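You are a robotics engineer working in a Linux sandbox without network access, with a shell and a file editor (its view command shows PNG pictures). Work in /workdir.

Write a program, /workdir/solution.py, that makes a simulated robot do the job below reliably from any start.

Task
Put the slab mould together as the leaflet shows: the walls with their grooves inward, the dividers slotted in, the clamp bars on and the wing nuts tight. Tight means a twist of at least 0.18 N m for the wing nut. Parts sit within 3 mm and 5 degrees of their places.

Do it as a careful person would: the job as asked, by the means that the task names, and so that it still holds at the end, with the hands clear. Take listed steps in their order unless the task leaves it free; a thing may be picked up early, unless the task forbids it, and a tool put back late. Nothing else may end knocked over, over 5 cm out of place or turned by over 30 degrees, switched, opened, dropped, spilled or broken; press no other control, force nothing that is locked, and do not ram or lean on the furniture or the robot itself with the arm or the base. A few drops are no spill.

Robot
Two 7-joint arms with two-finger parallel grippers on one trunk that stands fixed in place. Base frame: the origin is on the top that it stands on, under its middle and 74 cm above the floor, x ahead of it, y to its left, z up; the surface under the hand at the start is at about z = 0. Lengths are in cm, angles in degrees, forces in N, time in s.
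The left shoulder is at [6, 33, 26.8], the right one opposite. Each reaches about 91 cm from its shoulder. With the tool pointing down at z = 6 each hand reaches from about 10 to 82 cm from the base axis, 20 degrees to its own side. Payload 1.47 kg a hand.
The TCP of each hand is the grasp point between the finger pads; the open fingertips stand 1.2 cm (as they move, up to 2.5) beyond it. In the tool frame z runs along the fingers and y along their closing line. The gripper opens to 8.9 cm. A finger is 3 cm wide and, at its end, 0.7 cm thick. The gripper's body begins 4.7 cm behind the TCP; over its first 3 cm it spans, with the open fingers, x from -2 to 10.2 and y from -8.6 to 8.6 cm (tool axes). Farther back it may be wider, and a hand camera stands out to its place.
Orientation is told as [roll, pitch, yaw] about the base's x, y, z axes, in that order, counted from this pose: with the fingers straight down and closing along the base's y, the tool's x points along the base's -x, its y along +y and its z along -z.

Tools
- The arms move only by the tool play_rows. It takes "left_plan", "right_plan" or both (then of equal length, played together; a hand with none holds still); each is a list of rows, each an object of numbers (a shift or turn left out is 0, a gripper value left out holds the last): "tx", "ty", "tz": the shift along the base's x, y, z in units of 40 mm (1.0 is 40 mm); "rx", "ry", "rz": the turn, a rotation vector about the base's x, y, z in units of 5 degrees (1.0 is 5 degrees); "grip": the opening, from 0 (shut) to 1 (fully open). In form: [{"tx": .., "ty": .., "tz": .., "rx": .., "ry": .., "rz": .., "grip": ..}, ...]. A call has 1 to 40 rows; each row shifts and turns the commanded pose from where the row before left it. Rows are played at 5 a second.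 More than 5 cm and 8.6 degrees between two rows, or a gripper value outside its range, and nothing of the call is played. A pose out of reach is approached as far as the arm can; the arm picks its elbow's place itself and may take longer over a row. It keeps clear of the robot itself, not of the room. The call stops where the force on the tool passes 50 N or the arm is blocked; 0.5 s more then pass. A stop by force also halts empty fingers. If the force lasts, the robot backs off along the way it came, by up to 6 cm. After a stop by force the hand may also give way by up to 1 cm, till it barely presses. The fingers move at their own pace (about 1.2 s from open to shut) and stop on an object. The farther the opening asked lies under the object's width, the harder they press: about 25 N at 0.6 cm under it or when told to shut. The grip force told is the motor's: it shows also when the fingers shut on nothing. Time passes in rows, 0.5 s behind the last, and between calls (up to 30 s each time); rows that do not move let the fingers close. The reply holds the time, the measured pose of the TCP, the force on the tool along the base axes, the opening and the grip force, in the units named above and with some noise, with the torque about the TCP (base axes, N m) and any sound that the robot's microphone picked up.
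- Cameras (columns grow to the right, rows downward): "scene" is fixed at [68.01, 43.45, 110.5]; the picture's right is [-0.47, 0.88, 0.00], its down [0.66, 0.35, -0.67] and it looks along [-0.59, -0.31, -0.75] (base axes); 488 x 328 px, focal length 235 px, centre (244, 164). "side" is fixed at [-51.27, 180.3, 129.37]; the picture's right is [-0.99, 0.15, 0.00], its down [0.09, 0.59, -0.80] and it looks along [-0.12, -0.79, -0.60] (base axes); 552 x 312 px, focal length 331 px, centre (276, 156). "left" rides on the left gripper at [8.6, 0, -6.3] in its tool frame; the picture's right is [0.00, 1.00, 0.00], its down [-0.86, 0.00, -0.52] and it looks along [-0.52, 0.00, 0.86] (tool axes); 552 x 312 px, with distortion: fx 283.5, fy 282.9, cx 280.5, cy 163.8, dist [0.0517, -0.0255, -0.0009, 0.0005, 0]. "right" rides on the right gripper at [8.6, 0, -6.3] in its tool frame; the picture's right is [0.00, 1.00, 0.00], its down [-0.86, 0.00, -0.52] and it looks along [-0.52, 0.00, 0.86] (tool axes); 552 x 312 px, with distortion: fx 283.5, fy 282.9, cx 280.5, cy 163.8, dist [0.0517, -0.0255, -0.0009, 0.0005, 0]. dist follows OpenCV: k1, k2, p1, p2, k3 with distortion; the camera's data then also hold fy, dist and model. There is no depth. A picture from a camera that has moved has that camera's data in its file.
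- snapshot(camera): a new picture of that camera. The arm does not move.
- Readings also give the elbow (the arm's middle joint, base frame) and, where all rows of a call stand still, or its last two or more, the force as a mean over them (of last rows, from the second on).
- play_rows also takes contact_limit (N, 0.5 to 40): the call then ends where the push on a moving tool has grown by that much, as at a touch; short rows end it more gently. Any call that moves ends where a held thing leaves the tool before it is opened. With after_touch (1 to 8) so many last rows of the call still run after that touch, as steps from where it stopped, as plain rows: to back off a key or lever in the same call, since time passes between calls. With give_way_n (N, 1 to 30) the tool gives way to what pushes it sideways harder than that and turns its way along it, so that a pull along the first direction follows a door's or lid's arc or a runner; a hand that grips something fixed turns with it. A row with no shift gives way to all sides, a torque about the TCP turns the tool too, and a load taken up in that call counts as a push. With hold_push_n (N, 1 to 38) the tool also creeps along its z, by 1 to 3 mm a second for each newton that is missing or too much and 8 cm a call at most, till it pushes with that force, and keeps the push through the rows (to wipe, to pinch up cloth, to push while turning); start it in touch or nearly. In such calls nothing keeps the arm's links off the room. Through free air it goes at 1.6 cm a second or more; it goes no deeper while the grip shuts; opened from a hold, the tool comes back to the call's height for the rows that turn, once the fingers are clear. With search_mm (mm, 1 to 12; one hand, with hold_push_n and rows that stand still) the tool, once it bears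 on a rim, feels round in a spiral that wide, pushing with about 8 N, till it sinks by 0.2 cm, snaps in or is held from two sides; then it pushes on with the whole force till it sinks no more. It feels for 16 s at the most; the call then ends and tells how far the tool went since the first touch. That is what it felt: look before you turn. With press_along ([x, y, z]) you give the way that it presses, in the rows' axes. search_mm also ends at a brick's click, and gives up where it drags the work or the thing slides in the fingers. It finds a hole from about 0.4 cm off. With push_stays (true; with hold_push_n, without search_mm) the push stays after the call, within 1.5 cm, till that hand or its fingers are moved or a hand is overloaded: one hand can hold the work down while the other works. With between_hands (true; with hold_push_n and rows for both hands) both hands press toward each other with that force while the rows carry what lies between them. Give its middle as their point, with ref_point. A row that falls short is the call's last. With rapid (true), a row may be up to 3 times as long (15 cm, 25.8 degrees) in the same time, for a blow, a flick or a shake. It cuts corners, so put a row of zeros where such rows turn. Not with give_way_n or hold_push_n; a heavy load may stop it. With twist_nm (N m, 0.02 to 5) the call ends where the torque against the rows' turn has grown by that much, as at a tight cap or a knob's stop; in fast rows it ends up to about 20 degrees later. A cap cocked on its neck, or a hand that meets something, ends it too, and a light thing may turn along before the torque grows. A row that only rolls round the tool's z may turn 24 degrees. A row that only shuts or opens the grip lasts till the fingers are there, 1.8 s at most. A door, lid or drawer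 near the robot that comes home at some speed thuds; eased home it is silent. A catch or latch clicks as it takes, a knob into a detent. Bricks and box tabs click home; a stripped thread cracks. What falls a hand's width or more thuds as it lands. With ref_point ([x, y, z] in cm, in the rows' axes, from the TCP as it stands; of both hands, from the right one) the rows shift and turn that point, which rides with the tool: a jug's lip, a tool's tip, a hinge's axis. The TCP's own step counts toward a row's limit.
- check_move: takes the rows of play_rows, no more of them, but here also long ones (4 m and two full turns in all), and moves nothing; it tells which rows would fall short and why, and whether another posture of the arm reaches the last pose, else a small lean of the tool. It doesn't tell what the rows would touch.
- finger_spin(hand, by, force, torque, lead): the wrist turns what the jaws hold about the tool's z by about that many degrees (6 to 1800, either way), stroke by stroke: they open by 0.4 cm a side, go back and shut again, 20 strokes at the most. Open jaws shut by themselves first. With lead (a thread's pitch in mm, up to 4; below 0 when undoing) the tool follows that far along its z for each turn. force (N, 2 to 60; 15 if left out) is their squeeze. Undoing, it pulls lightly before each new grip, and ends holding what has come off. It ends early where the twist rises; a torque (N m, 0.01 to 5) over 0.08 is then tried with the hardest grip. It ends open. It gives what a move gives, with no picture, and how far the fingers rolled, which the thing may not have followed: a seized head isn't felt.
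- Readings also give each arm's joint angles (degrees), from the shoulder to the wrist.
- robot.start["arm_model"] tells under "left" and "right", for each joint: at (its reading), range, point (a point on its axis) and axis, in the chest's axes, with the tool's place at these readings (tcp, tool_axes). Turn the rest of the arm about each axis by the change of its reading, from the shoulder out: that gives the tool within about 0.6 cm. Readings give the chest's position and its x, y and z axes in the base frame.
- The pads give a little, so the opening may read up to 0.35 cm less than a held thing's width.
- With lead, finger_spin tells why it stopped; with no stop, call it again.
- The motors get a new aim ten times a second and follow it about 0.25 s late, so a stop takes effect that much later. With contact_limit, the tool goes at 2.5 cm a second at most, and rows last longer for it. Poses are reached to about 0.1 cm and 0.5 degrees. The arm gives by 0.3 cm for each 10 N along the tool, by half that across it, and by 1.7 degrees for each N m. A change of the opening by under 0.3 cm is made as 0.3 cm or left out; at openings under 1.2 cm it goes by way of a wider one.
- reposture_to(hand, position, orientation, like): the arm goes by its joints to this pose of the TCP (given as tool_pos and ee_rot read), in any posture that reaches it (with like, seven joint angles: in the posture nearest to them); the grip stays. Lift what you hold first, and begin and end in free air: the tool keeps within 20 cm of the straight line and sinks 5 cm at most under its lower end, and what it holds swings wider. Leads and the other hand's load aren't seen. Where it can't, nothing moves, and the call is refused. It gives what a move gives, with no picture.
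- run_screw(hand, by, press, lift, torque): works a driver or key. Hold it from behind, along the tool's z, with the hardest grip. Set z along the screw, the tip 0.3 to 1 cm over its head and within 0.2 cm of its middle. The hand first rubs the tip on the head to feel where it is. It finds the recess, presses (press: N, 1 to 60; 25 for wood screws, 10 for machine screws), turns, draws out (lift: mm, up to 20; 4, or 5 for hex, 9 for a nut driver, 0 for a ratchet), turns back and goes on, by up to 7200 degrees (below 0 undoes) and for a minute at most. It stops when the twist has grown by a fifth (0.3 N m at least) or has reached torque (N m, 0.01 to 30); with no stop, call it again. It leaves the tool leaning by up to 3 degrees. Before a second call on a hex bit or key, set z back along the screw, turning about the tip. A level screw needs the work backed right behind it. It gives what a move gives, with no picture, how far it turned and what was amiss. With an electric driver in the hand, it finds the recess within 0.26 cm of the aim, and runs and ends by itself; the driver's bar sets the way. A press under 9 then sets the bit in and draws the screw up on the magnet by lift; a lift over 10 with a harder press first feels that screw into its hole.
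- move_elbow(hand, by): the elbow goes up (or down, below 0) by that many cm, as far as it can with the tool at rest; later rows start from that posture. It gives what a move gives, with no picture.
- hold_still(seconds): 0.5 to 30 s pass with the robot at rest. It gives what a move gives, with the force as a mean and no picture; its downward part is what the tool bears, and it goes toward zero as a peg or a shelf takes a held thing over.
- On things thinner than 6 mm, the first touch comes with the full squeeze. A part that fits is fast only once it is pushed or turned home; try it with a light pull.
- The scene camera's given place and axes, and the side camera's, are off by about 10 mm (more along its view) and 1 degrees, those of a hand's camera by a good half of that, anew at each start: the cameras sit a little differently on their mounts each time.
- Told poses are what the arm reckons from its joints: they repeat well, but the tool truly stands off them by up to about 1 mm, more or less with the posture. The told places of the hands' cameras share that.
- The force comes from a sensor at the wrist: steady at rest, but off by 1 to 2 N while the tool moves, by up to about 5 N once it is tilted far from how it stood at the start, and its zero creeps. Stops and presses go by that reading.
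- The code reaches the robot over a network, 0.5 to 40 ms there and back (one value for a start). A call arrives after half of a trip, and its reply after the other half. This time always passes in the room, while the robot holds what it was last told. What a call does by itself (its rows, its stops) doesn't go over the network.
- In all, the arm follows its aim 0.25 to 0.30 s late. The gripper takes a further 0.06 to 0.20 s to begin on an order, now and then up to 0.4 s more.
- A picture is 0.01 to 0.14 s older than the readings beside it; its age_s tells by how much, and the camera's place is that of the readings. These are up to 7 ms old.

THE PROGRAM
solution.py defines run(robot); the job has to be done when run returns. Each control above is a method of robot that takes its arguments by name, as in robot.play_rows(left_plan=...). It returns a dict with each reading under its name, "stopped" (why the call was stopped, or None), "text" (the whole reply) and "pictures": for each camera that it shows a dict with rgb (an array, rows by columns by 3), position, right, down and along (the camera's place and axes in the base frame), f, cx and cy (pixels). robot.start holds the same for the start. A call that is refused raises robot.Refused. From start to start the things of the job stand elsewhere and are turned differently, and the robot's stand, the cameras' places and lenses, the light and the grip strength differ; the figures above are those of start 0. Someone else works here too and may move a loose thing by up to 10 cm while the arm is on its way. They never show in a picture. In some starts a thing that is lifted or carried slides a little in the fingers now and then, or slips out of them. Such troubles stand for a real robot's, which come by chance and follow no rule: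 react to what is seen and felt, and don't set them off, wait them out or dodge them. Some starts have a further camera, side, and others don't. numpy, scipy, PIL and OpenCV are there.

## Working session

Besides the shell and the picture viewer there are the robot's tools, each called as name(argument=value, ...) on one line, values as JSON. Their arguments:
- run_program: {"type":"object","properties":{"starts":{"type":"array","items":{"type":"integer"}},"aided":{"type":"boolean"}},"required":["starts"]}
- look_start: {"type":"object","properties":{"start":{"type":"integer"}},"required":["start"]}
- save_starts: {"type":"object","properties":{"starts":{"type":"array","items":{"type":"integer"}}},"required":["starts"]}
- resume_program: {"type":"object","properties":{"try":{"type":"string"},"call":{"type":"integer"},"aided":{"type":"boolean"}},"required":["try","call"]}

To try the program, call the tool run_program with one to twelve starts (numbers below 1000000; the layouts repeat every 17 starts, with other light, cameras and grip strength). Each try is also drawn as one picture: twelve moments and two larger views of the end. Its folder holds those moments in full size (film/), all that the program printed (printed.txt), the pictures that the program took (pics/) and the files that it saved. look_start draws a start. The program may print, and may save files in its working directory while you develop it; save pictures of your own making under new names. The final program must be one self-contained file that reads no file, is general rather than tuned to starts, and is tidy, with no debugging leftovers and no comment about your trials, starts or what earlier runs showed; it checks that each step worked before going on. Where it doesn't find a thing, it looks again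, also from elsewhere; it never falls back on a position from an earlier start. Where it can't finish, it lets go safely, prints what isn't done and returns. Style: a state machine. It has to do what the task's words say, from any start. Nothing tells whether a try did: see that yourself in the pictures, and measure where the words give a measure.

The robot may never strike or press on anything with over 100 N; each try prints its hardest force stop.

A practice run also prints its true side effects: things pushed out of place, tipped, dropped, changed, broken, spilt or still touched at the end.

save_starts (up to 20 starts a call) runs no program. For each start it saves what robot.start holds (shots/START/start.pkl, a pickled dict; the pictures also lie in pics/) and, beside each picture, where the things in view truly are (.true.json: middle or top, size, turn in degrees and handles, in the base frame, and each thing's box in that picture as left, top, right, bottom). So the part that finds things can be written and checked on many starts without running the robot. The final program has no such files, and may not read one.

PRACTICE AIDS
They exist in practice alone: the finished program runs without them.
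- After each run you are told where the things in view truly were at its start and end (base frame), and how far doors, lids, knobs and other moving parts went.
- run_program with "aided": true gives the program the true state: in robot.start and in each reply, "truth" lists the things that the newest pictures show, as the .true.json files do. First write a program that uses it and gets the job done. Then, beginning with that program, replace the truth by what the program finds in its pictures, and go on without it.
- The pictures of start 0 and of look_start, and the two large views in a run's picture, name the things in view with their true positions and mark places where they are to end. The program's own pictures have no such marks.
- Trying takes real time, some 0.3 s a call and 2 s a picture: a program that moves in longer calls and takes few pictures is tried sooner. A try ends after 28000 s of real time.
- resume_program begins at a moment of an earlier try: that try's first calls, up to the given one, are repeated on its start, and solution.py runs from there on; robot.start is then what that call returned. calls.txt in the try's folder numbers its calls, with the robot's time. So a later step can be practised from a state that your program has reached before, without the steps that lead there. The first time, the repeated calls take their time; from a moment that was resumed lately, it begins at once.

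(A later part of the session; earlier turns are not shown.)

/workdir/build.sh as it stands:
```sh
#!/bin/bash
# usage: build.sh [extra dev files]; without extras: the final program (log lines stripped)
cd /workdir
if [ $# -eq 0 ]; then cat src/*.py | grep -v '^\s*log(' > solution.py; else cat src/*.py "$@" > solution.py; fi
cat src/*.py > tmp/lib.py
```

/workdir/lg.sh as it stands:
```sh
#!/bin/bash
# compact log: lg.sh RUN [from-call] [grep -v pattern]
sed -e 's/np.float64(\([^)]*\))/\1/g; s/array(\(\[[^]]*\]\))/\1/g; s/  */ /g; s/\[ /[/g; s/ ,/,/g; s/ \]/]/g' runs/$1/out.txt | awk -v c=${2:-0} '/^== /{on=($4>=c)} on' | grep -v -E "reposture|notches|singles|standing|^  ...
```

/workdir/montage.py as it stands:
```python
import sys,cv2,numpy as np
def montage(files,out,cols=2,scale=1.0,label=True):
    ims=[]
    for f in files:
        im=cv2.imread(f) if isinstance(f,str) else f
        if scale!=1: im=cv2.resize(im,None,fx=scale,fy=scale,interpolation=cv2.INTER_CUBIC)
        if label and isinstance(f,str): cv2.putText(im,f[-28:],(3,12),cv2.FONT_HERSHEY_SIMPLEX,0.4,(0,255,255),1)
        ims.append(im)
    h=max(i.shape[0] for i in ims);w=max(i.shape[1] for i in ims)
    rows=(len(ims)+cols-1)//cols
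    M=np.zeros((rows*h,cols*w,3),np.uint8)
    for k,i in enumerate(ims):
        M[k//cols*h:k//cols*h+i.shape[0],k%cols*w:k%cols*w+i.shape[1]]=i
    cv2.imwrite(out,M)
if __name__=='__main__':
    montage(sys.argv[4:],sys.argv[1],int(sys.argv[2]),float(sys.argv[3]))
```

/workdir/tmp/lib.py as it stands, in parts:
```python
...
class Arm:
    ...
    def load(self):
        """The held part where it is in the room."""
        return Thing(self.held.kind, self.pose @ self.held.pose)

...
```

```bash
cd /workdir && grep -n "^== " runs/033_start84/out.txt | awk '{print $2,$4}' | tr '\n' ';' | cut -c1-1500; echo; W=230 ./lg.sh 033_start84 330 "mould q|way " | head -120
```

```text
look_around 0;calibrate 26;survey 79;make_room 120;choose 120;hover 120;reach_down 124;pick_up 126;carry 130;set_level 130;line_up 138;seat 157;regroup 175;carry 177;set_level 177;line_up 187;seat 195;let_go 199;check_part 209;choose 212;hover 212;reach_down 216;pick_up 218;carry 222;set_level 222;line_up 230;seat 246;let_go 250;check_part 260;choose 263;hover 263;reach_down 275;pick_up 277;carry 281;set_level 281;line_up 288;seat 303;let_go 317;check_part 327;choose 330;hover 330;reach_down 342;pick_up 344;carry 348;set_level 348;line_up 357;seat 371;let_go 375;check_part 385;choose 388;search_wide 388;choose 398;hover 398;reach_down 402;pick_up 404;carry 408;set_level 408;search_near 419;choose 431;hover 431;reach_down 443;pick_up 445;size_up 449;carry 450;hand_over 450;regroup 499;carry 499;hand_over 499;regroup 546;carry 546;lay_down 546;search_near 560;choose 581;hover 581;reach_down 595;pick_up 599;size_up 603;carry 604;hand_over 604;carry 627;set_level 627;regroup 634;carry 636;set_level 636;regroup 642;carry 643;set_level 643;regroup 649;carry 650;set_level 650;regroup 656;carry 657;set_level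 657;regroup 663;carry 664;set_level 664;regroup 670;carry 671;set_level 671;regroup 677;carry 678;set_level 678;regroup 684;carry 685;set_level 685;regroup 691;carry 692;set_level 692;regroup 698;carry 699;set_level 699;regroup 705;carry 706;set_level 706;regroup 712;carry 713;set_level 713;give_up 719;finish 726;

== choose call 330 real 704 clock 613.8 shot 50
 plan short wall [35.907 -0.038 3.262] [('right', [1.5, -0., 4.825], [0., 0., -1.], 0.9, [-9., 0., 2.], 0)] [] None
== hover call 330 real 704 clock 613.8 shot 50
 refit q 1.00 0.98 [137. 44.] [-0.041 0.096 -0.005] [-0.041 0.096 -0.004 -0. 0. -0.139] [0.006 0.003 0.011 0. 0. 0.036]
 relocated [35.948 -0.134 3.259] [0.041 -0.096 -0.004] [0. -0. -0.139]
== reach_down call 342 real 726 clock 648.0 shot 51
 down False ([-0.055, 0.107, -0.038], [0.09, 0.425, -0.191])
== pick_up call 344 real 729 clock 652.3 shot 51
 gripped 1.22 1.2 ([-0.035, -0.013, -0.028], [0.09, 0.425, -0.191])
== set_level call 348 real 735 clock 657.2 shot 51
 rest True [-0.8 0. 2.6] -0.052 ([-0.7, 0.3, -0.9], [-0.09, -0.13, 0.02])
== line_up call 357 real 762 clock 676.8 shot 52
 refit q 0.92 0.95 [45. 19.] [-0.021 -0.041 -0.] [-0.021 -0.038 -0. -0. 0. 0.129] [0.003 0.006 0. 0. 0. 0.071]
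 line up ([0.055, 0.016, -0.049], [0., -0., -0.059])
 refit q 0.89 0.95 [45. 19.] [0.002 -0.011 -0.] [0.002 -0.01 -0. -0. 0. 0.008] [0.003 0.006 0. 0. 0. 0.072]
 line up ([0.001, 0.037, 0.011], [0., -0., -0.072])
== seat call 371 real 785 clock 692.5 shot 54
 peck [0 0 0] [0.008 0.022 5.349] 0.07
 at -0.54 [0.008 0.022 4.459]
 pressed [0. 0.] 0.04 [[-1.011, 0.261, 0.], [-0.056, -0.102, 0.]]
== let_go call 375 real 799 clock 705.2 shot 54
 press short wall [-5.111 -0. 7.478] 0.104 [-1.3 0. -0.5]
 press short wall [5.137 -0. 7.478] 0.084 [-1.8 0.1 1.4]
== check_part call 385 real 816 clock 721.9 shot 54
 long wall [-0.019 -0.001 -0.] -0.23
 long wall [0.002 0.001 0.] 0.06
 short wall [0.063 -0.009 -0.] 0.18
 short wall [-0.017 -0.034 -0.] 0.09
== choose call 388 real 820 clock 725.4 shot 55
== search_wide call 388 real 820 clock 725.4 shot 55
 stray 0.54 q 0.00 0.50 gap -0.44 False False [36.885 -54.621 2.688] [0.036 0.251 -0.967] [1. 1. 1. 15. 6. 4.]
 stray 0.53 q 0.00 0.50 gap -0.44 False False [36.896 -54.443 2.66] [0.035 0.171 -0.985] [1. 1. 1. 15. 6. 4.]
 stray 0.49 q 0.00 0.50 gap 0.12 False True [36.687 -58.518 2.242] [0.016 0.159 -0.987] [1. 1. 1. 15. 6. 4.]
 stray 0.48 q 1.00 0.88 gap 0.99 False True [36.89 -49.873 2.955] [0.001 0.132 0.991] [0.016 0.087 0.017 2.254 0.186 0.138]
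 stray 0.48 q 1.00 0.88 gap 0.99 False True [36.891 -49.87 2.955] [0.001 0.133 0.991] [0.016 0.087 0.017 2.253 0.186 0.14]
 stray 0.46 q 0.98 0.50 gap 0.01 False True [37.166 -56.115 4.261] [0.099 -0.153 -0.983] [0.991 0.158 0.114 1.461 2.619 3.195]
 find two-slot divider [37.403 -32.127 2.] [([36.89, -49.873, 2.955], [0.001, 0.132, 0.991])]
== choose call 398 real 839 clock 745.0 shot 58
 plan two-slot divider [36.89 -49.873 2.955] [('right', [1.5, -0., 4.188], [0., 0., -1.], 0.9, [0., 0., 2.6], 180)] [] None
== hover call 398 real 840 clock 745.0 shot 58
 refit q 0.97 0.80 [124. 28.] [0.162 0.003 -0.017] [0.161 0.005 -0.016 0. 0. -0.177] [0.014 0.004 0.019 0. 0. 0.034]
 relocated [37.051 -49.866 2.939] [0.162 0.007 -0.016] [0. 0. -0.177]
== reach_down call 402 real 850 clock 758.7 shot 59
 down False ([0.011, -0.037, 0.011], [-0.107, -0.049, 0.154])
== pick_up call 404 real 853 clock 763.0 shot 59
 gripped 0.42 0.4 ([0.021, 0.083, 0.021], [0.093, -0.047, 0.154])
== set_level call 408 real 862 clock 767.9 shot 59
 rest True [-0. 8.9 7.] -0.161 ([-1., 0., -0.2], [-0.1, -0.14, 0.])
 anew ([0.004, -0.003, -0.06], [-0.004, -0.1, 0.])
 TROUBLE the two-slot divider slipped out of the right hand
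 from [-2.9 -59.7 2.4 179.2 2.4 60.6 89.7] goal [24.54 -33.36 16.138] [-1.138 -63.753 0. 172.494 -0.008 71.359 91.394]
 at right [24.48 -33.34 16.11] [0.1 0. 87.5] [-3.4 -64. 2.3 172.6 2.2 71.5 89.4] F [-1.3 0.2 -0.7] T [-0.06 -0.21 0.01] w 0.0 19.1
 stopped in row 3 (right hand): the held thing left the tool; the commanded pose is now the measured one
== search_near call 419 real 892 clock 786.9 shot 60
 stray 0.65 q 0.79 0.98 gap -0.21 False True [22.069 -30.177 4.528] [0.344 -0.622 -0.703] [0.016 0.013 0.012 0.272 0.082 0.048]
 stray 0.65 q 0.79 0.98 gap -0.21 False True [22.069 -30.177 4.528] [0.344 -0.622 -0.703] [0.016 0.013 0.012 0.272 0.082 0.049]
 stray 0.65 q 0.79 0.98 gap -0.21 False True [22.069 -30.177 4.528] [0.344 -0.622 -0.703] [0.016 0.013 0.012 0.273 0.082 0.049]
 stray 0.40 q 0.13 0.19 gap -0.73 False False [21.447 -31.005 6.332] [-0.16 0.984 0.083] [0.018 0.024 0.02 0.861 0.237 0.271]
 stray 0.38 q 0.46 0.24 gap 2.71 False False [30.838 -32.525 10.375] [-0.001 -0.981 -0.197] [0.007 0.005 0.012 0.509 0.04 0.056]
 stray 0.38 q 0.16 0.21 gap -0.11 False True [21.334 -31.693 6.959] [-0.027 0.995 -0.096] [0.021 0.026 0.031 1.307 0.232 0.252]
 stray 0.65 q 0.79 0.98 gap -0.21 False True [22.069 -30.177 4.527] [0.344 -0.622 -0.703] [0.015 0.013 0.012 0.271 0.082 0.049]
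 stray 0.65 q 0.32 0.13 gap -1.30 False False [21.666 -30.202 4.966] [-0.381 -0.891 0.249] [0.015 0.013 0.008 0.37 0.074 0.147]
 stray 0.65 q 0.65 0.45 gap -0.99 False False [22.361 -30.18 4.264] [0.342 -0.758 -0.555] [0.01 0.014 0.01 0.415 0.114 0.203]
 stray 0.65 q 0.58 0.58 gap -1.71 False False [23.197 -30.124 4.002] [0.346 -0.142 -0.927] [0.02 0.136 0.017 3.11 0.085 0.042]
 stray 0.65 q 0.79 0.98 gap -0.21 False True [22.068 -30.177 4.527] [0.344 -0.622 -0.703] [0.015 0.013 0.012 0.272 0.082 0.049]
 stray 0.65 q 0.31 0.12 gap -1.30 False False [21.665 -30.203 4.965] [0.381 0.891 0.249] [0.015 0.013 0.008 0.369 0.074 0.147]
 stray 0.65 q 0.65 0.44 gap -1.00 False False [22.36 -30.18 4.262] [0.342 -0.758 -0.555] [0.01 0.014 0.01 0.414 0.113 0.203]
 stray 0.65 q 0.10 0.08 gap -5.72 False False [22.649 -30.028 0.532] [0.574 0.523 -0.63] [0.596 0.484 0.143 7.497 0.857 1.461]
 find two-slot divider [24.48 -33.34 2.] [([22.069, -30.177, 4.528], [0.344, -0.622, -0.703])]
== choose call 431 real 918 clock 804.2 shot 64
 plan two-slot divider [22.069 -30.177 4.528] [('left', [9.452, -0.362, -1.179], [-0.407, 0.19, 0.894], 9.5, None, 0), ('right', [-0.488, 0., 3.973], [-0.407, 0., -0.914], 3.7, [0., 0., 2.6], 180)] [[32.786, 5.327, 12.562]] None
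== hover call 431 real 923 clock 804.2 shot 64
 refit q 0.51 0.86 [104. 5.] [0.065 -0.038 0.064] [0.074 0.068 0.001 -0. 0. -0.198] [0.03 0.015 0.03 0. 0. 0.093]
 relocated [22.029 -30.084 4.53] [-0.043 0.088 0.001] [-0. 0. -0.198]
== reach_down call 443 real 957 clock 850.9 shot 65
 down False ([0.152, 0.038, 0.252], [-0.046, -0.045, -0.109])
== pick_up call 445 real 960 clock 855.5 shot 65
 gripped 0.46 0.4 ([0.472, 0.088, 0.132], [-0.02, -0.554, 0.1])
== size_up call 449 real 969 clock 860.6 shot 65
 size up [(0.0, 0.5, [-0.19, 0.88, 0.43]), (0.05, 0.5, [-0.15, 0.93, 0.33]), (0.0, 0.5, [-0.1, 0.97, 0.22]), (0.05, 0.67, [-0.05, 0.99, 0.11]), (0.05, 0.67, [-0., 1., -0.]), (0.0, 0.5, [0.05, 0.99, -0.11]), (0.0, 0.5, [0.1, 0.97, 
== hand_over call 450 real 971 clock 860.6 shot 66
 refit q 0.11 0.22 [149. 34.] [-0.713 0.084 0.594] [-0.455 -0.22 0.607 -2.052 1.113 1.228] [0.056 0.068 0.049 1.111 0.687 0.548]
 reach (0, 0) ([-0.051, 0.036, -0.076], [0.301, -0.313, -0.261])
 reach (0, 0.2) ([-0.026, -0.05, -0.039], [-0.097, 0.28, 0.163])
 reach (0, -0.2) ([-0.078, -0.084, 0.062], [0.042, -0.122, -0.207])
 reach (0, 0.4) ([0.039, -0.025, -0.152], [0.042, -0.122, -0.207])
 reach (0, -0.4) ([-0.004, 0.043, 0.066], [0.042, -0.122, -0.207])
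 reach (0.4, 0) ([-0.054, -0.092, 0.072], [0.094, -0.036, -0.107])
 reach (-0.4, 0) ([0.009, 0.1, 0.052], [0.094, -0.036, -0.107])
 TROUBLE the right hand could not take the two-slot divider
== regroup call 499 real 1086 clock 955.6 shot 68
== hand_over call 499 real 1086 clock 955.6 shot 68
 refit q 0.10 0.24 [124. 35.] [-0.247 -0.126 0.462] [-0.123 -0.096 0.276 -2.303 0.763 2.259] [0.094 0.073 0.078 1.234 0.99 0.579]
 reach (0, 0) ([0.057, 0.029, -0.093], [0.094, -0.036, 0.093])
 reach (0, 0.2) ([0.023, 0.062, -0.017], [-0.33, 0.103, -0.394])
 reach (0, -0.2) ([0.002, 0.056, 0.002], [0.146, 0.049, -0.007])
 reach (0, 0.4) ([-0.071, 0.055, -0.092], [0.146, 0.049, -0.007])
 reach (0, -0.4) ([0.066, 0.083, -0.054], [-0.382, 0.018, -0.094])
 reach (0.4, 0) ([-0.074, -0.132, 0.042], [0.094, -0.036, -0.207])
 reach (-0.4, 0) ([-0.071, -0.05, -0.028], [0.042, -0.122, 0.193])
 TROUBLE the right hand could not take the two-slot divider
== regroup call 546 real 1170 clock 1039.9 shot 70
== lay_down call 546 real 1170 clock 1039.9 shot 70
== search_near call 560 real 1218 clock 1076.4 shot 70
 stray 0.65 q 1.00 0.86 gap -0.67 False True [25.231 -31.371 5.666] [0.113 0.06 -0.992] [0.024 0.066 0.006 1.756 0.065 0.037]
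 stray 0.65 q 1.00 0.86 gap -0.67 False True [25.232 -31.371 5.666] [0.113 0.06 -0.992] [0.024 0.066 0.006 1.754 0.065 0.037]
 stray 0.65 q 1.00 0.86 gap -0.66 False True [25.232 -31.372 5.666] [0.113 0.06 -0.992] [0.024 0.066 0.006 1.756 0.065 0.037]
 stray 0.49 q 0.98 0.29 gap -0.96 False False [25.218 -33.976 5.371] [0.111 0.054 -0.992] [0.047 0.072 0.007 1.9 0.098 0.052]
 stray 0.41 q 0.24 0.21 gap -1.19 False False [26.464 -32.685 7.147] [-0.088 0.918 0.387] [0.026 0.024 0.031 0.538 0.261 0.186]
 stray 0.41 q 0.50 0.15 gap -0.11 False True [27.039 -31.088 8.391] [0.112 0.941 0.321] [0.017 0.008 0.007 0.134 0.1 0.116]
 find two-slot divider [25.71 -23.24 2.] [([25.231, -31.371, 5.666], [0.113, 0.06, -0.992])]
== choose call 581 real 1255 clock 1120.6 shot 74
 plan two-slot divider [25.231 -31.371 5.666] [('left', [4.512, 0.578, -1.041], [-0.407, -0.312, 0.858], 8.9, None, 0), ('right', [-0.488, 0., 3.973], [-0.407, 0., -0.914], 3.7, [0., 0., 2.6], 180)] [[31.7, -2.62, 14.929]] None
== hover call 581 real 1259 clock 1120.6 shot 74
 refit q 0.99 0.86 [126. 5.] [0.033 -0.055 -0.001] [0.033 0.055 0.001 0. 0. -0.084] [0.028 0.011 0.03 0. 0. 0.052]
 relocated [25.176 -31.338 5.668] [-0.055 0.033 0.001] [-0. 0. -0.084]
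== reach_down call 595 real 1289 clock 1165.2 shot 75
 down True ([0.083, 0.097, -0.005], [-0.207, -0.251, -0.065])
 again ([0.063, 0.087, -0.005], [-0.295, -0.358, -0.037]) [0.1 -0.6 1.4]
== pick_up call 599 real 1296 clock 1172.5 shot 75
```

View /workdir/runs/033_start71/film.png

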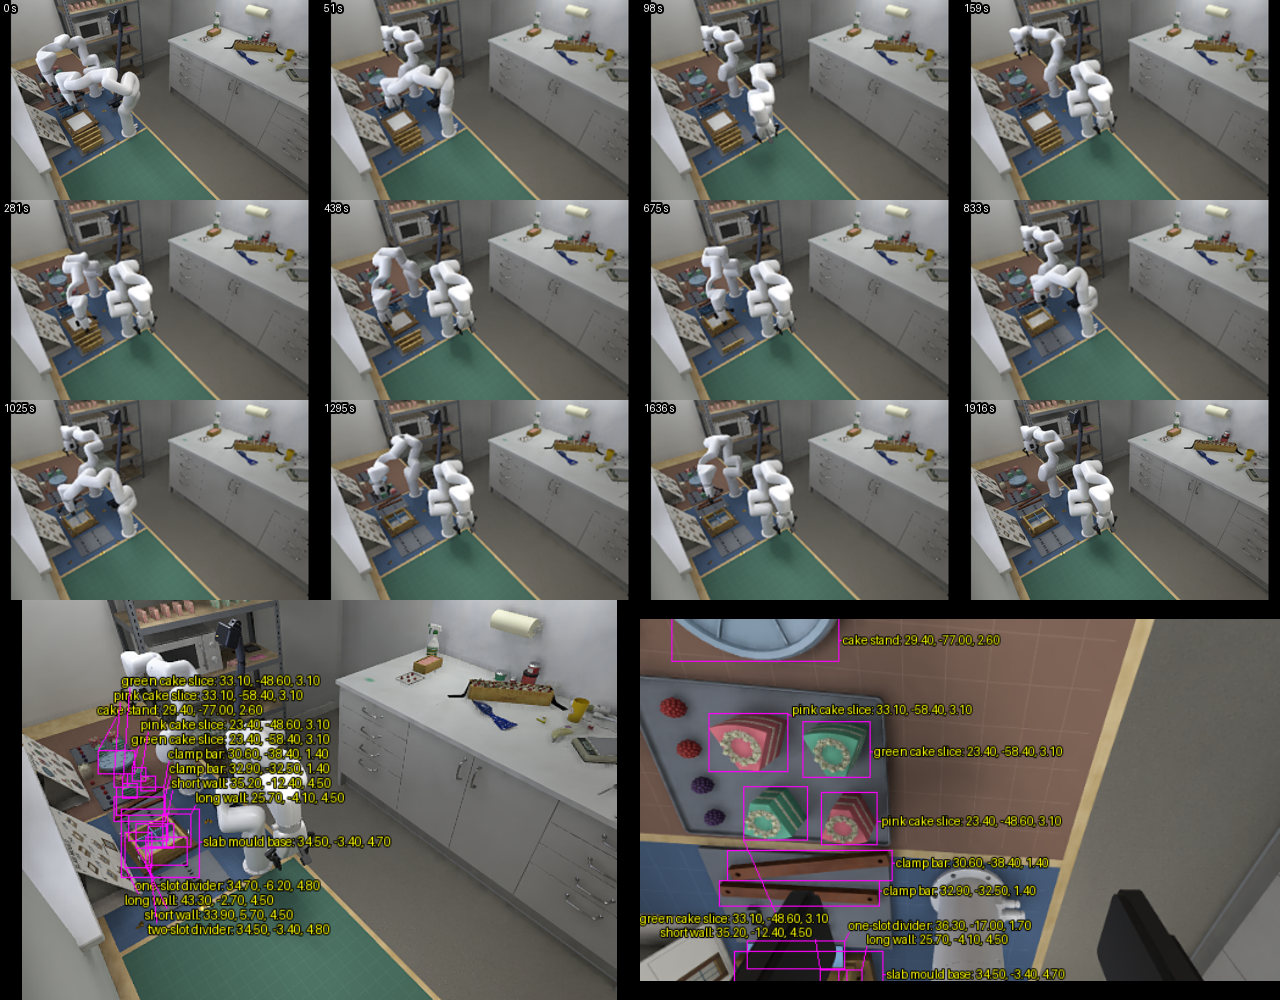

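```bash
cd /workdir && cat show.py; for s in 71 74 81; do grep "^== search_near\|^== give_up" runs/033_start$s/out.txt | tail -3; done; W=230 ./lg.sh 033_start84 599 "mould q|way " | head -40
```

```text
import pickle,cv2,sys
sys.path.insert(0,'.')
from montage import montage
D=pickle.load(open(f'runs/{sys.argv[1]}/shots.pkl','rb'))
k=float(sys.argv[2]); ims=[D['shots'][int(i)]['picture']['rgb'][...,::-1].copy() for i in sys.argv[3:]]
montage([cv2.resize(((i/255.)**.75*255).astype('uint8'),None,fx=k,fy=k,interpolation=cv2.INTER_CUBIC) for i in ims],'tmp/m1.png',2 if k>1 else 3)
== search_near call 807 real 2160 clock 1782.3 shot 131
== search_near call 817 real 2222 clock 1826.7 shot 135
== give_up call 827 real 2281 clock 1871.0 shot 139
== search_near call 1300 real 3173 clock 2615.4 shot 171
== search_near call 1311 real 3222 clock 2654.0 shot 175
== give_up call 1321 real 3270 clock 2691.1 shot 179
== search_near call 1418 real 3963 clock 2988.5 shot 170
== search_near call 1429 real 4042 clock 3034.0 shot 174
== give_up call 1440 real 4112 clock 3079.4 shot 178
== pick_up call 599 real 1296 clock 1172.5 shot 75
 gripped 0.65 0.4 ([-0.287, 0.117, -0.265], [-0.023, 0.737, -0.05])
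== size_up call 603 real 1306 clock 1177.8 shot 75
 size up [(0.06, 0.14, [-0.19, 0.88, 0.43]), (0.03, 0.14, [-0.14, 0.93, 0.33]), (0.03, 0.14, [-0.08, 0.97, 0.22]), (0.47, 0.29, [-0.02, 0.99, 0.1]), (0.05, 0.29, [-0., 1., 0.]), (0.41, 0.57, [0.01, 1., -0.1]), (0.15, 0.43, [0.14, 
== hand_over call 604 real 1307 clock 1177.8 shot 76
 refit q 0.57 0.50 [145. 30.] [-0.122 -0.077 0.569] [0.03 -0.058 0.342 -0.975 3.915 0.447] [0.012 0.007 0.018 0.111 0.176 0.108]
 reach (0, 0) ([-0.004, -0.048, 0.057], [-0.118, 0.22, -0.129])
 taken 0.42 ([-2.4, 0.1, 0.2], [-0.07, -0.18, -0.28])
== set_level call 627 real 1377 clock 1231.2 shot 78
 rest False [0. 8.9 7.] -1.013 ([1.9, -0.9, 2.7], [-0.01, -0.17, 0.16])
 TROUBLE the two-slot divider did not meet the mould as it should
== regroup call 634 real 1402 clock 1248.4 shot 79
== set_level call 636 real 1411 clock 1253.4 shot 79
 rest False [0. 8.9 7.] -1.04 ([2.2, -1., 1.7], [0., -0.11, 0.06])
 TROUBLE the two-slot divider did not meet the mould as it should
== regroup call 642 real 1427 clock 1264.7 shot 80
== set_level call 643 real 1433 clock 1268.7 shot 80
 rest False [0. 8.9 7.] -1.022 ([1.2, -0.2, 1.3], [0., -0.09, 0.08])
 TROUBLE the two-slot divider did not meet the mould as it should
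== regroup call 649 real 1449 clock 1280.1 shot 81
== set_level call 650 real 1455 clock 1284.1 shot 81
 rest False [0. 8.9 7.] -0.947 ([2.1, -1.2, 1.4], [-0.08, -0.22, 0.19])
 TROUBLE the two-slot divider did not meet the mould as it should
== regroup call 656 real 1472 clock 1295.4 shot 82
== set_level call 657 real 1478 clock 1299.4 shot 82
 rest False [0. 8.9 7.] -0.961 ([0.5, -0.3, 0.1], [-0.02, -0.15, 0.13])
 TROUBLE the two-slot divider did not meet the mould as it should
== regroup call 663 real 1495 clock 1310.8 shot 83
== set_level call 664 real 1501 clock 1314.8 shot 83
 rest False [0. 8.9 7.] -1.014 ([2., -1.1, 1.4], [-0.08, -0.19, 0.15])
 TROUBLE the two-slot divider did not meet the mould as it should
== regroup call 670 real 1517 clock 1326.2 shot 84
== set_level call 671 real 1523 clock 1330.1 shot 84
 rest False [-0. 8.9 7.] -0.978 ([2.4, -1.6, 1.1], [0.02, -0.19, 0.06])
 TROUBLE the two-slot divider did not meet the mould as it should
== regroup call 677 real 1541 clock 1341.5 shot 85
== set_level call 678 real 1547 clock 1345.5 shot 85
 rest False [0. 8.9 7.] -0.958 ([1.8, -0.8, 0.9], [-0.06, -0.22, 0.08])
 TROUBLE the two-slot divider did not meet the mould as it should
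== regroup call 684 real 1563 clock 1356.8 shot 86
```

```bash
cd /workdir && python - <<'E'
import pickle,cv2,sys
sys.path.insert(0,'.')
from montage import montage
ims=[]
for r,ids in (('033_start71',(131,132,133)),('033_start74',(171,172,173)),('033_start81',(170,171,172)),('033_start84',(60,62,65,66,67,75,76,77,78))):
    D=pickle.load(open(f'runs/{r}/shots.pkl','rb'))
    for i in ids: ims.append((((D['shots'][i]['picture']['rgb'][...,::-1]/255.)**.75*255).astype('uint8')).copy())
montage(ims[:9],'tmp/m1.png',3); montage(ims[9:],'tmp/m2.png',3)
E
```

```text
(no output)
```

View /workdir/tmp/m1.png

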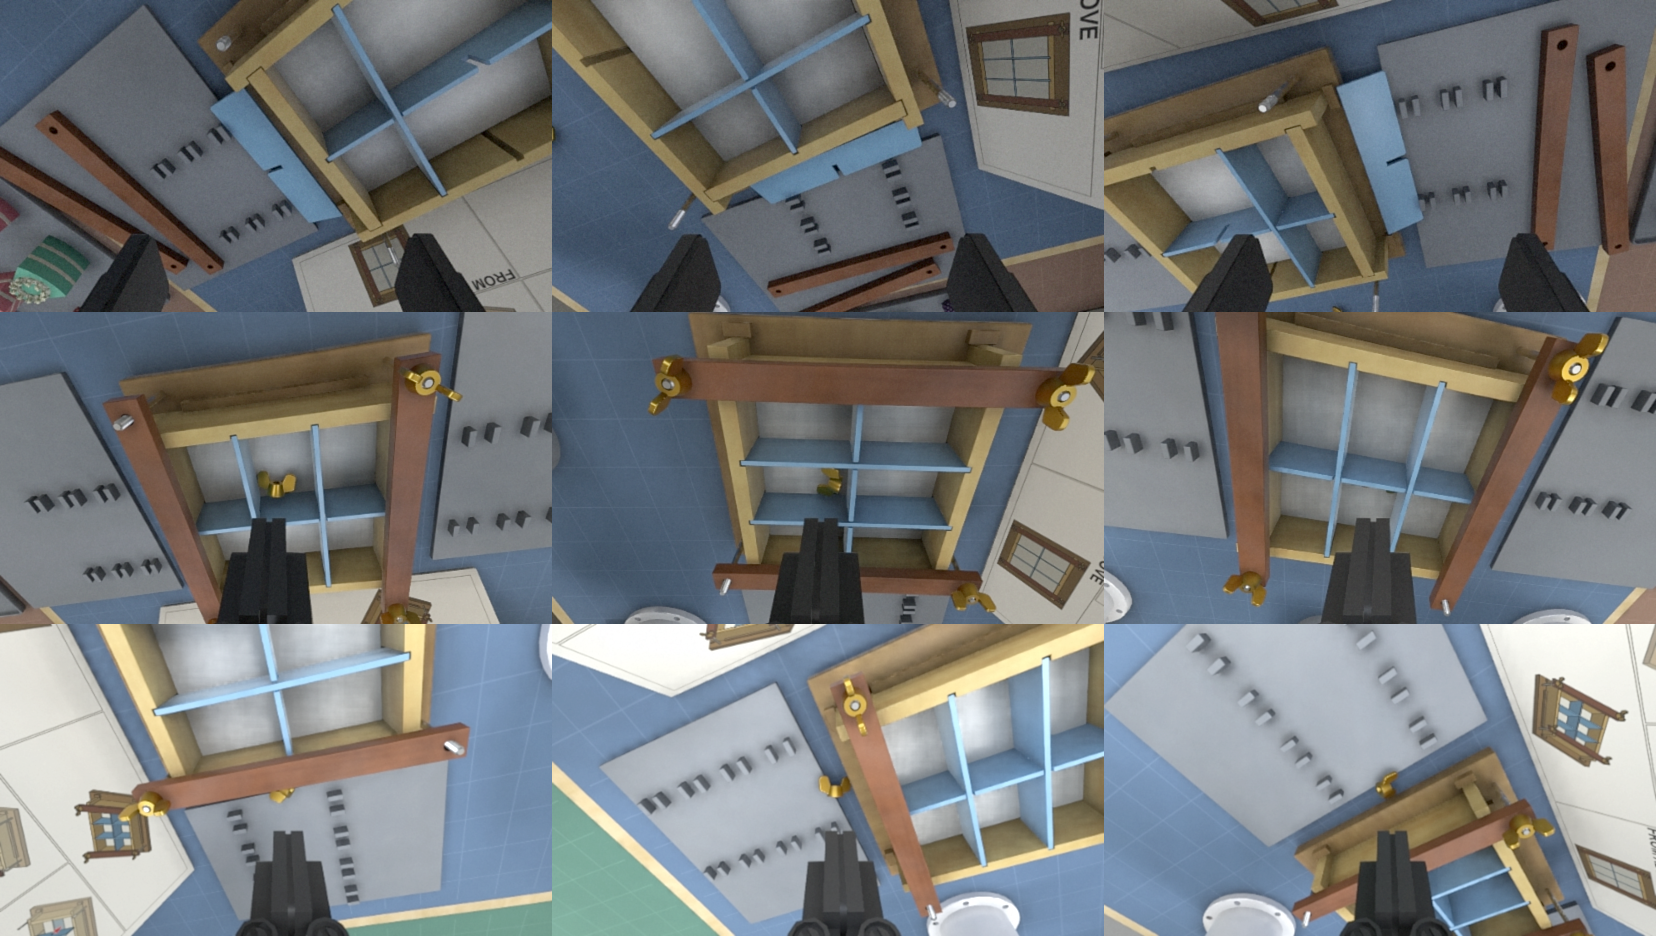

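View /workdir/tmp/m2.png

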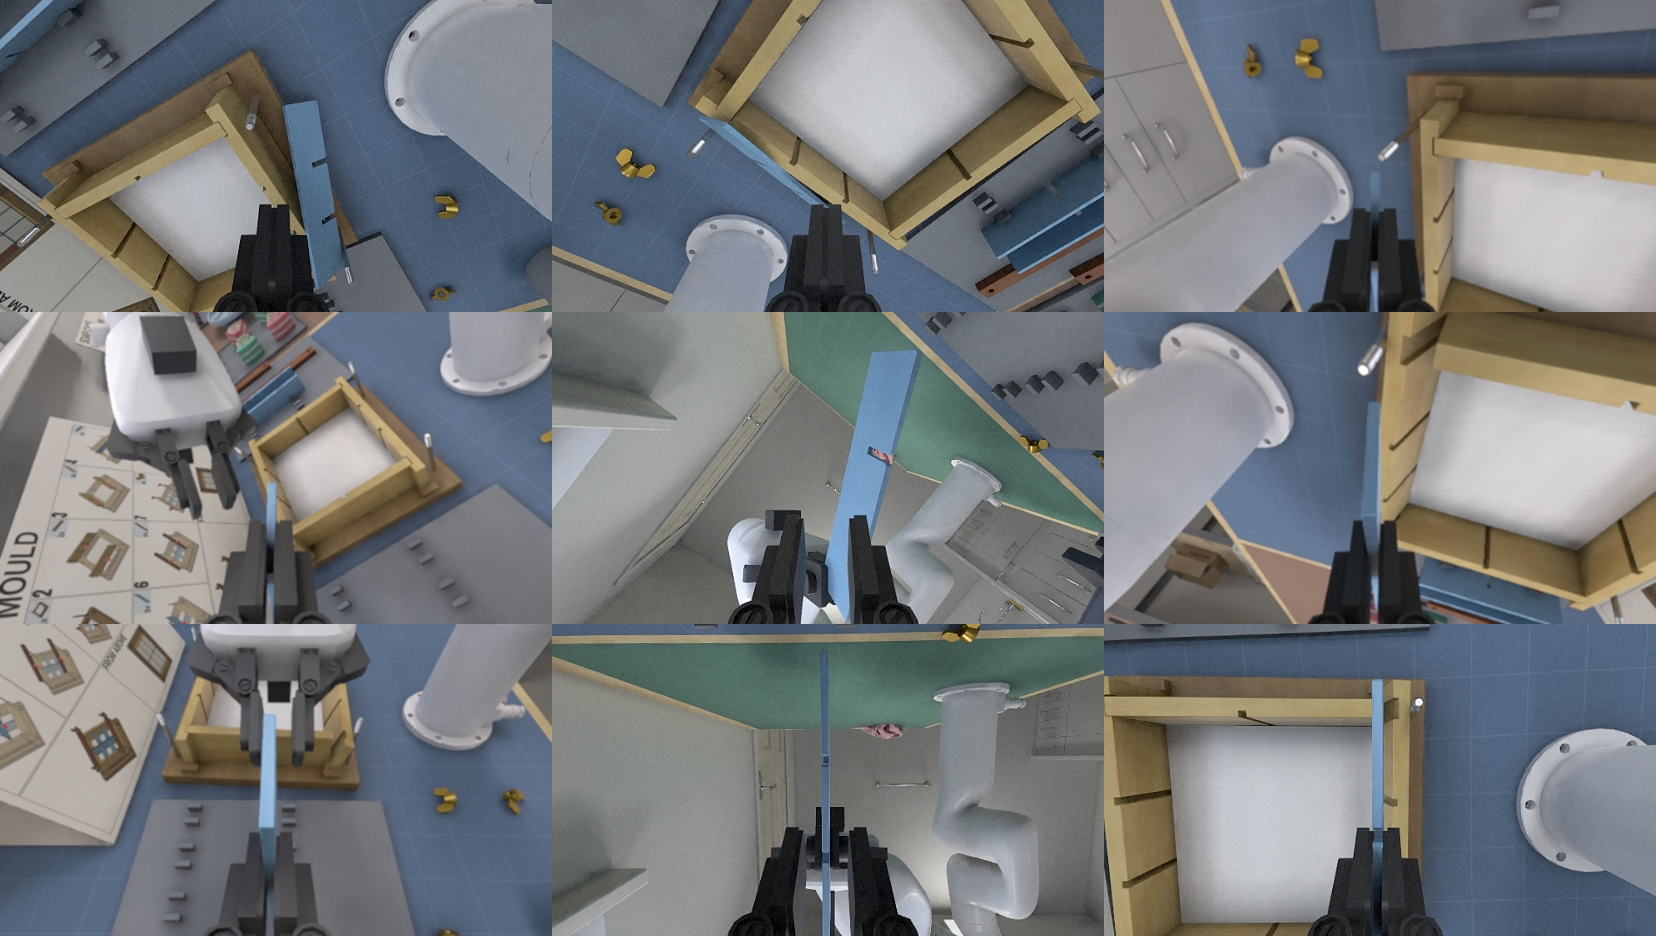

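```bash
cd /workdir && cat res.sh; python - <<'E'
import pickle,numpy as np
D=pickle.load(open('runs/033_start84/shots.pkl','rb'))
print(D['shots'][60]['reading']['truth'][0])
for i in range(54,81):
    s=D['shots'][i]; T=s['reading'].get('truth',[])
    print(i,s['tag'],s['hand'],[(t['name'][:5],np.round(t['centre'],1).tolist(),t.get('yaw'),t.get('tilt')) for t in T if t['name'] in('long wall','two-slot divider') and t['centre'][0]<40])
E
grep -n "force" runs/033_start84/out.txt | head; grep -n "50 N\|passes\|force on" runs/033_start84/calls.txt | head; sed -n 1,45p runs/033_start84/out.txt | cut -c1-220 | grep -v reposture
```

```text
#!/bin/bash
# usage: res.sh RUN CALL [exp]  -> solution.py that resumes there
cd /workdir; python - "$1" "$2" <<'P'
import pickle,sys
S=pickle.load(open(f'runs/{sys.argv[1]}/states.pkl','rb')); c=int(sys.argv[2])
open('tmp/resume.py','w').write(f'\nRESUME=({c},{S[c]!r})\n')
P
./build.sh devlog.py tmp/resume.py ${3:-exp5.py}
{'name': 'slab mould base', 'centre': [33.4, -32.1, 4.7], 'size': [24.4, 24.8, 9.4], 'yaw': -92.0, 'tilt': 0, 'foot_top_z': [0.0, 9.4]}
54 check_part right [('long ', [24.6, -31.8, 4.5], -93.0, 0), ('two-s', [36.9, -50.1, 3.0], -180.0, 0)]
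55 search_wide right [('long ', [24.6, -31.8, 4.5], -93.0, 0), ('two-s', [36.9, -50.1, 3.0], -180.0, 0)]
56 search_wide right [('long ', [24.6, -31.8, 4.5], -93.0, 0), ('two-s', [36.9, -50.1, 3.0], -180.0, 0)]
57 search_wide right [('long ', [24.6, -31.8, 4.5], -93.0, 0), ('two-s', [36.9, -50.1, 3.0], -180.0, 0)]
58 hover right [('long ', [24.6, -31.8, 4.5], -93.0, 0), ('two-s', [36.9, -50.1, 3.0], -180.0, 0)]
59 set_level right [('long ', [24.6, -31.8, 4.5], -93.0, 0), ('two-s', [24.5, -31.8, 14.1], 88.0, 0)]
60 search_near right [('long ', [24.7, -31.8, 4.5], -93.0, 1), ('two-s', [22.0, -30.1, 4.6], 70.0, 134)]
61 search_near right [('long ', [24.7, -31.8, 4.5], -93.0, 1), ('two-s', [22.0, -30.1, 4.6], 70.0, 134)]
62 search_near right [('long ', [24.7, -31.8, 4.5], -93.0, 1), ('two-s', [22.0, -30.1, 4.6], 70.0, 134)]
63 search_near right [('long ', [24.7, -31.8, 4.5], -93.0, 1), ('two-s', [22.0, -30.1, 4.6], 70.0, 134)]
64 hover left [('long ', [24.7, -31.8, 4.5], -93.0, 1), ('two-s', [22.0, -30.1, 4.6], 70.0, 134)]
65 size_up left [('long ', [24.6, -31.8, 4.5], -93.0, 0), ('two-s', [22.3, -30.1, 11.4], 70.0, 144)]
66 hand_over left [('long ', [24.6, -31.8, 4.5], -93.0, 0)]
67 hand_over right [('long ', [24.6, -31.8, 4.5], -93.0, 0)]
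68 hand_over left [('long ', [24.6, -31.8, 4.5], -93.0, 0)]
69 hand_over right [('long ', [24.6, -31.8, 4.5], -93.0, 0)]
70 search_near right [('long ', [23.9, -31.8, 4.5], -92.0, 18), ('two-s', [25.1, -31.3, 5.7], 90.0, 174)]
71 search_near right [('long ', [23.9, -31.8, 4.5], -92.0, 18), ('two-s', [25.1, -31.3, 5.7], 90.0, 174)]
72 search_near right [('long ', [23.9, -31.8, 4.5], -92.0, 18), ('two-s', [25.1, -31.3, 5.7], 90.0, 174)]
73 search_near right [('long ', [23.9, -31.8, 4.5], -92.0, 18), ('two-s', [25.1, -31.3, 5.7], 90.0, 174)]
74 hover left [('long ', [23.9, -31.8, 4.5], -92.0, 18), ('two-s', [25.1, -31.3, 5.7], 90.0, 174)]
75 size_up left [('long ', [23.9, -31.8, 4.5], -92.0, 18), ('two-s', [24.6, -31.2, 12.7], 90.0, 162)]
76 hand_over left [('long ', [23.9, -31.8, 4.5], -92.0, 18), ('two-s', [32.0, -4.7, 15.1], 77.0, 88)]
77 hand_over right [('long ', [23.9, -31.8, 4.5], -92.0, 18), ('two-s', [32.0, -4.7, 15.1], 77.0, 88)]
78 set_level right [('long ', [23.9, -31.8, 4.5], -92.0, 18), ('two-s', [24.5, -31.8, 13.2], 88.0, 2)]
79 set_level right [('long ', [23.9, -31.8, 4.5], -92.0, 18), ('two-s', [24.4, -31.7, 13.2], 88.0, 3)]
80 set_level right [('long ', [23.9, -31.8, 4.5], -92.0, 18), ('two-s', [24.5, -31.7, 13.2], 88.0, 2)]
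490:      the right forearm leant on something, up to 39 N | hardest press of base, trunk or arm so far: 34 N | stops so far: 1, the hardest at 50 N | stopped in row 14 (right hand): the force on the tool passed its limit at 50 N (the readings are from after the stop); the commanded pose is now the measured one
== look_around call 0 real 0 clock 0.0 shot 0
== calibrate call 26 real 39 clock 33.6 shot 10
   way left winding 2.0 9
   way left winding 2.0 6
  calibrate [np.float64(0.2993238674780257), np.float64(0.960982359045313)] [ 33.404 -32.172  -0.03 ] 87.65215781043408 [array([ 0.272, -0.23 , -0.484, -0.067,  0.479, -0.166]), array([ 0.215,  0.034, -0.666,  0.577,  0.
== survey call 79 real 146 clock 156.0 shot 24
  standing long wall 0.80 0.79 [ 35.926 -10.082   0.787] 0.1
    notches [np.float64(-0.0), np.float64(0.69)]
  standing long wall 0.74 0.75 [ 35.93  -15.103   0.791] 0.1
    notches [np.float64(-0.0), np.float64(0.67)]
  standing short wall 0.84 0.95 [35.904 -0.037  0.773] 0.1
    notches [np.float64(0.0), np.float64(0.69)]
  standing short wall 0.83 0.98 [35.916 -5.03   0.769] 0.1
    notches [np.float64(-0.01), np.float64(0.68)]
  standing one-slot divider 0.64 0.99 [ 36.984 -53.859   0.749] 0.4
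    notches [0.13, 0.13, np.float64(0.01), np.float64(0.01)]
  standing one-slot divider 0.60 0.99 [ 36.999 -57.574   0.748] 0.4
    notches [0.13, 0.13, np.float64(-0.01), np.float64(-0.01)]
  standing one-slot divider 0.54 0.97 [ 37.077 -50.165   0.739] 0.5
  standing clamp bar 0.63 1.00 [ 34.021 -62.421   0.772] 0.5
    notches [0.13, 0.13]
  standing clamp bar 0.28 0.98 [ 43.503 -69.73    0.77 ] -1.5
    notches [0.13, 0.13]
   nut? 0.54 q 0.82 [ 10.99  -17.927   0.9  ] [ 11.024 -18.034   0.536] 6
   nut? 0.51 q 0.74 [19.478  5.171  0.9  ] [19.588  5.006  0.628] 6
   nut? 0.42 q 0.57 [  2.996 -18.518   0.9  ] [  2.882 -18.147   0.637] 5
   nut? 0.42 q 0.63 [16.066 -2.618  0.9  ] [15.792 -2.299  0.395] 5
   nut? 0.12 q 0.21 [66.914 32.963  0.9  ] [67.652 34.396 -0.578] 2
   nut? 0.12 q 0.20 [65.955  7.451  0.9  ] [67.248  8.593 -1.507] 3
```

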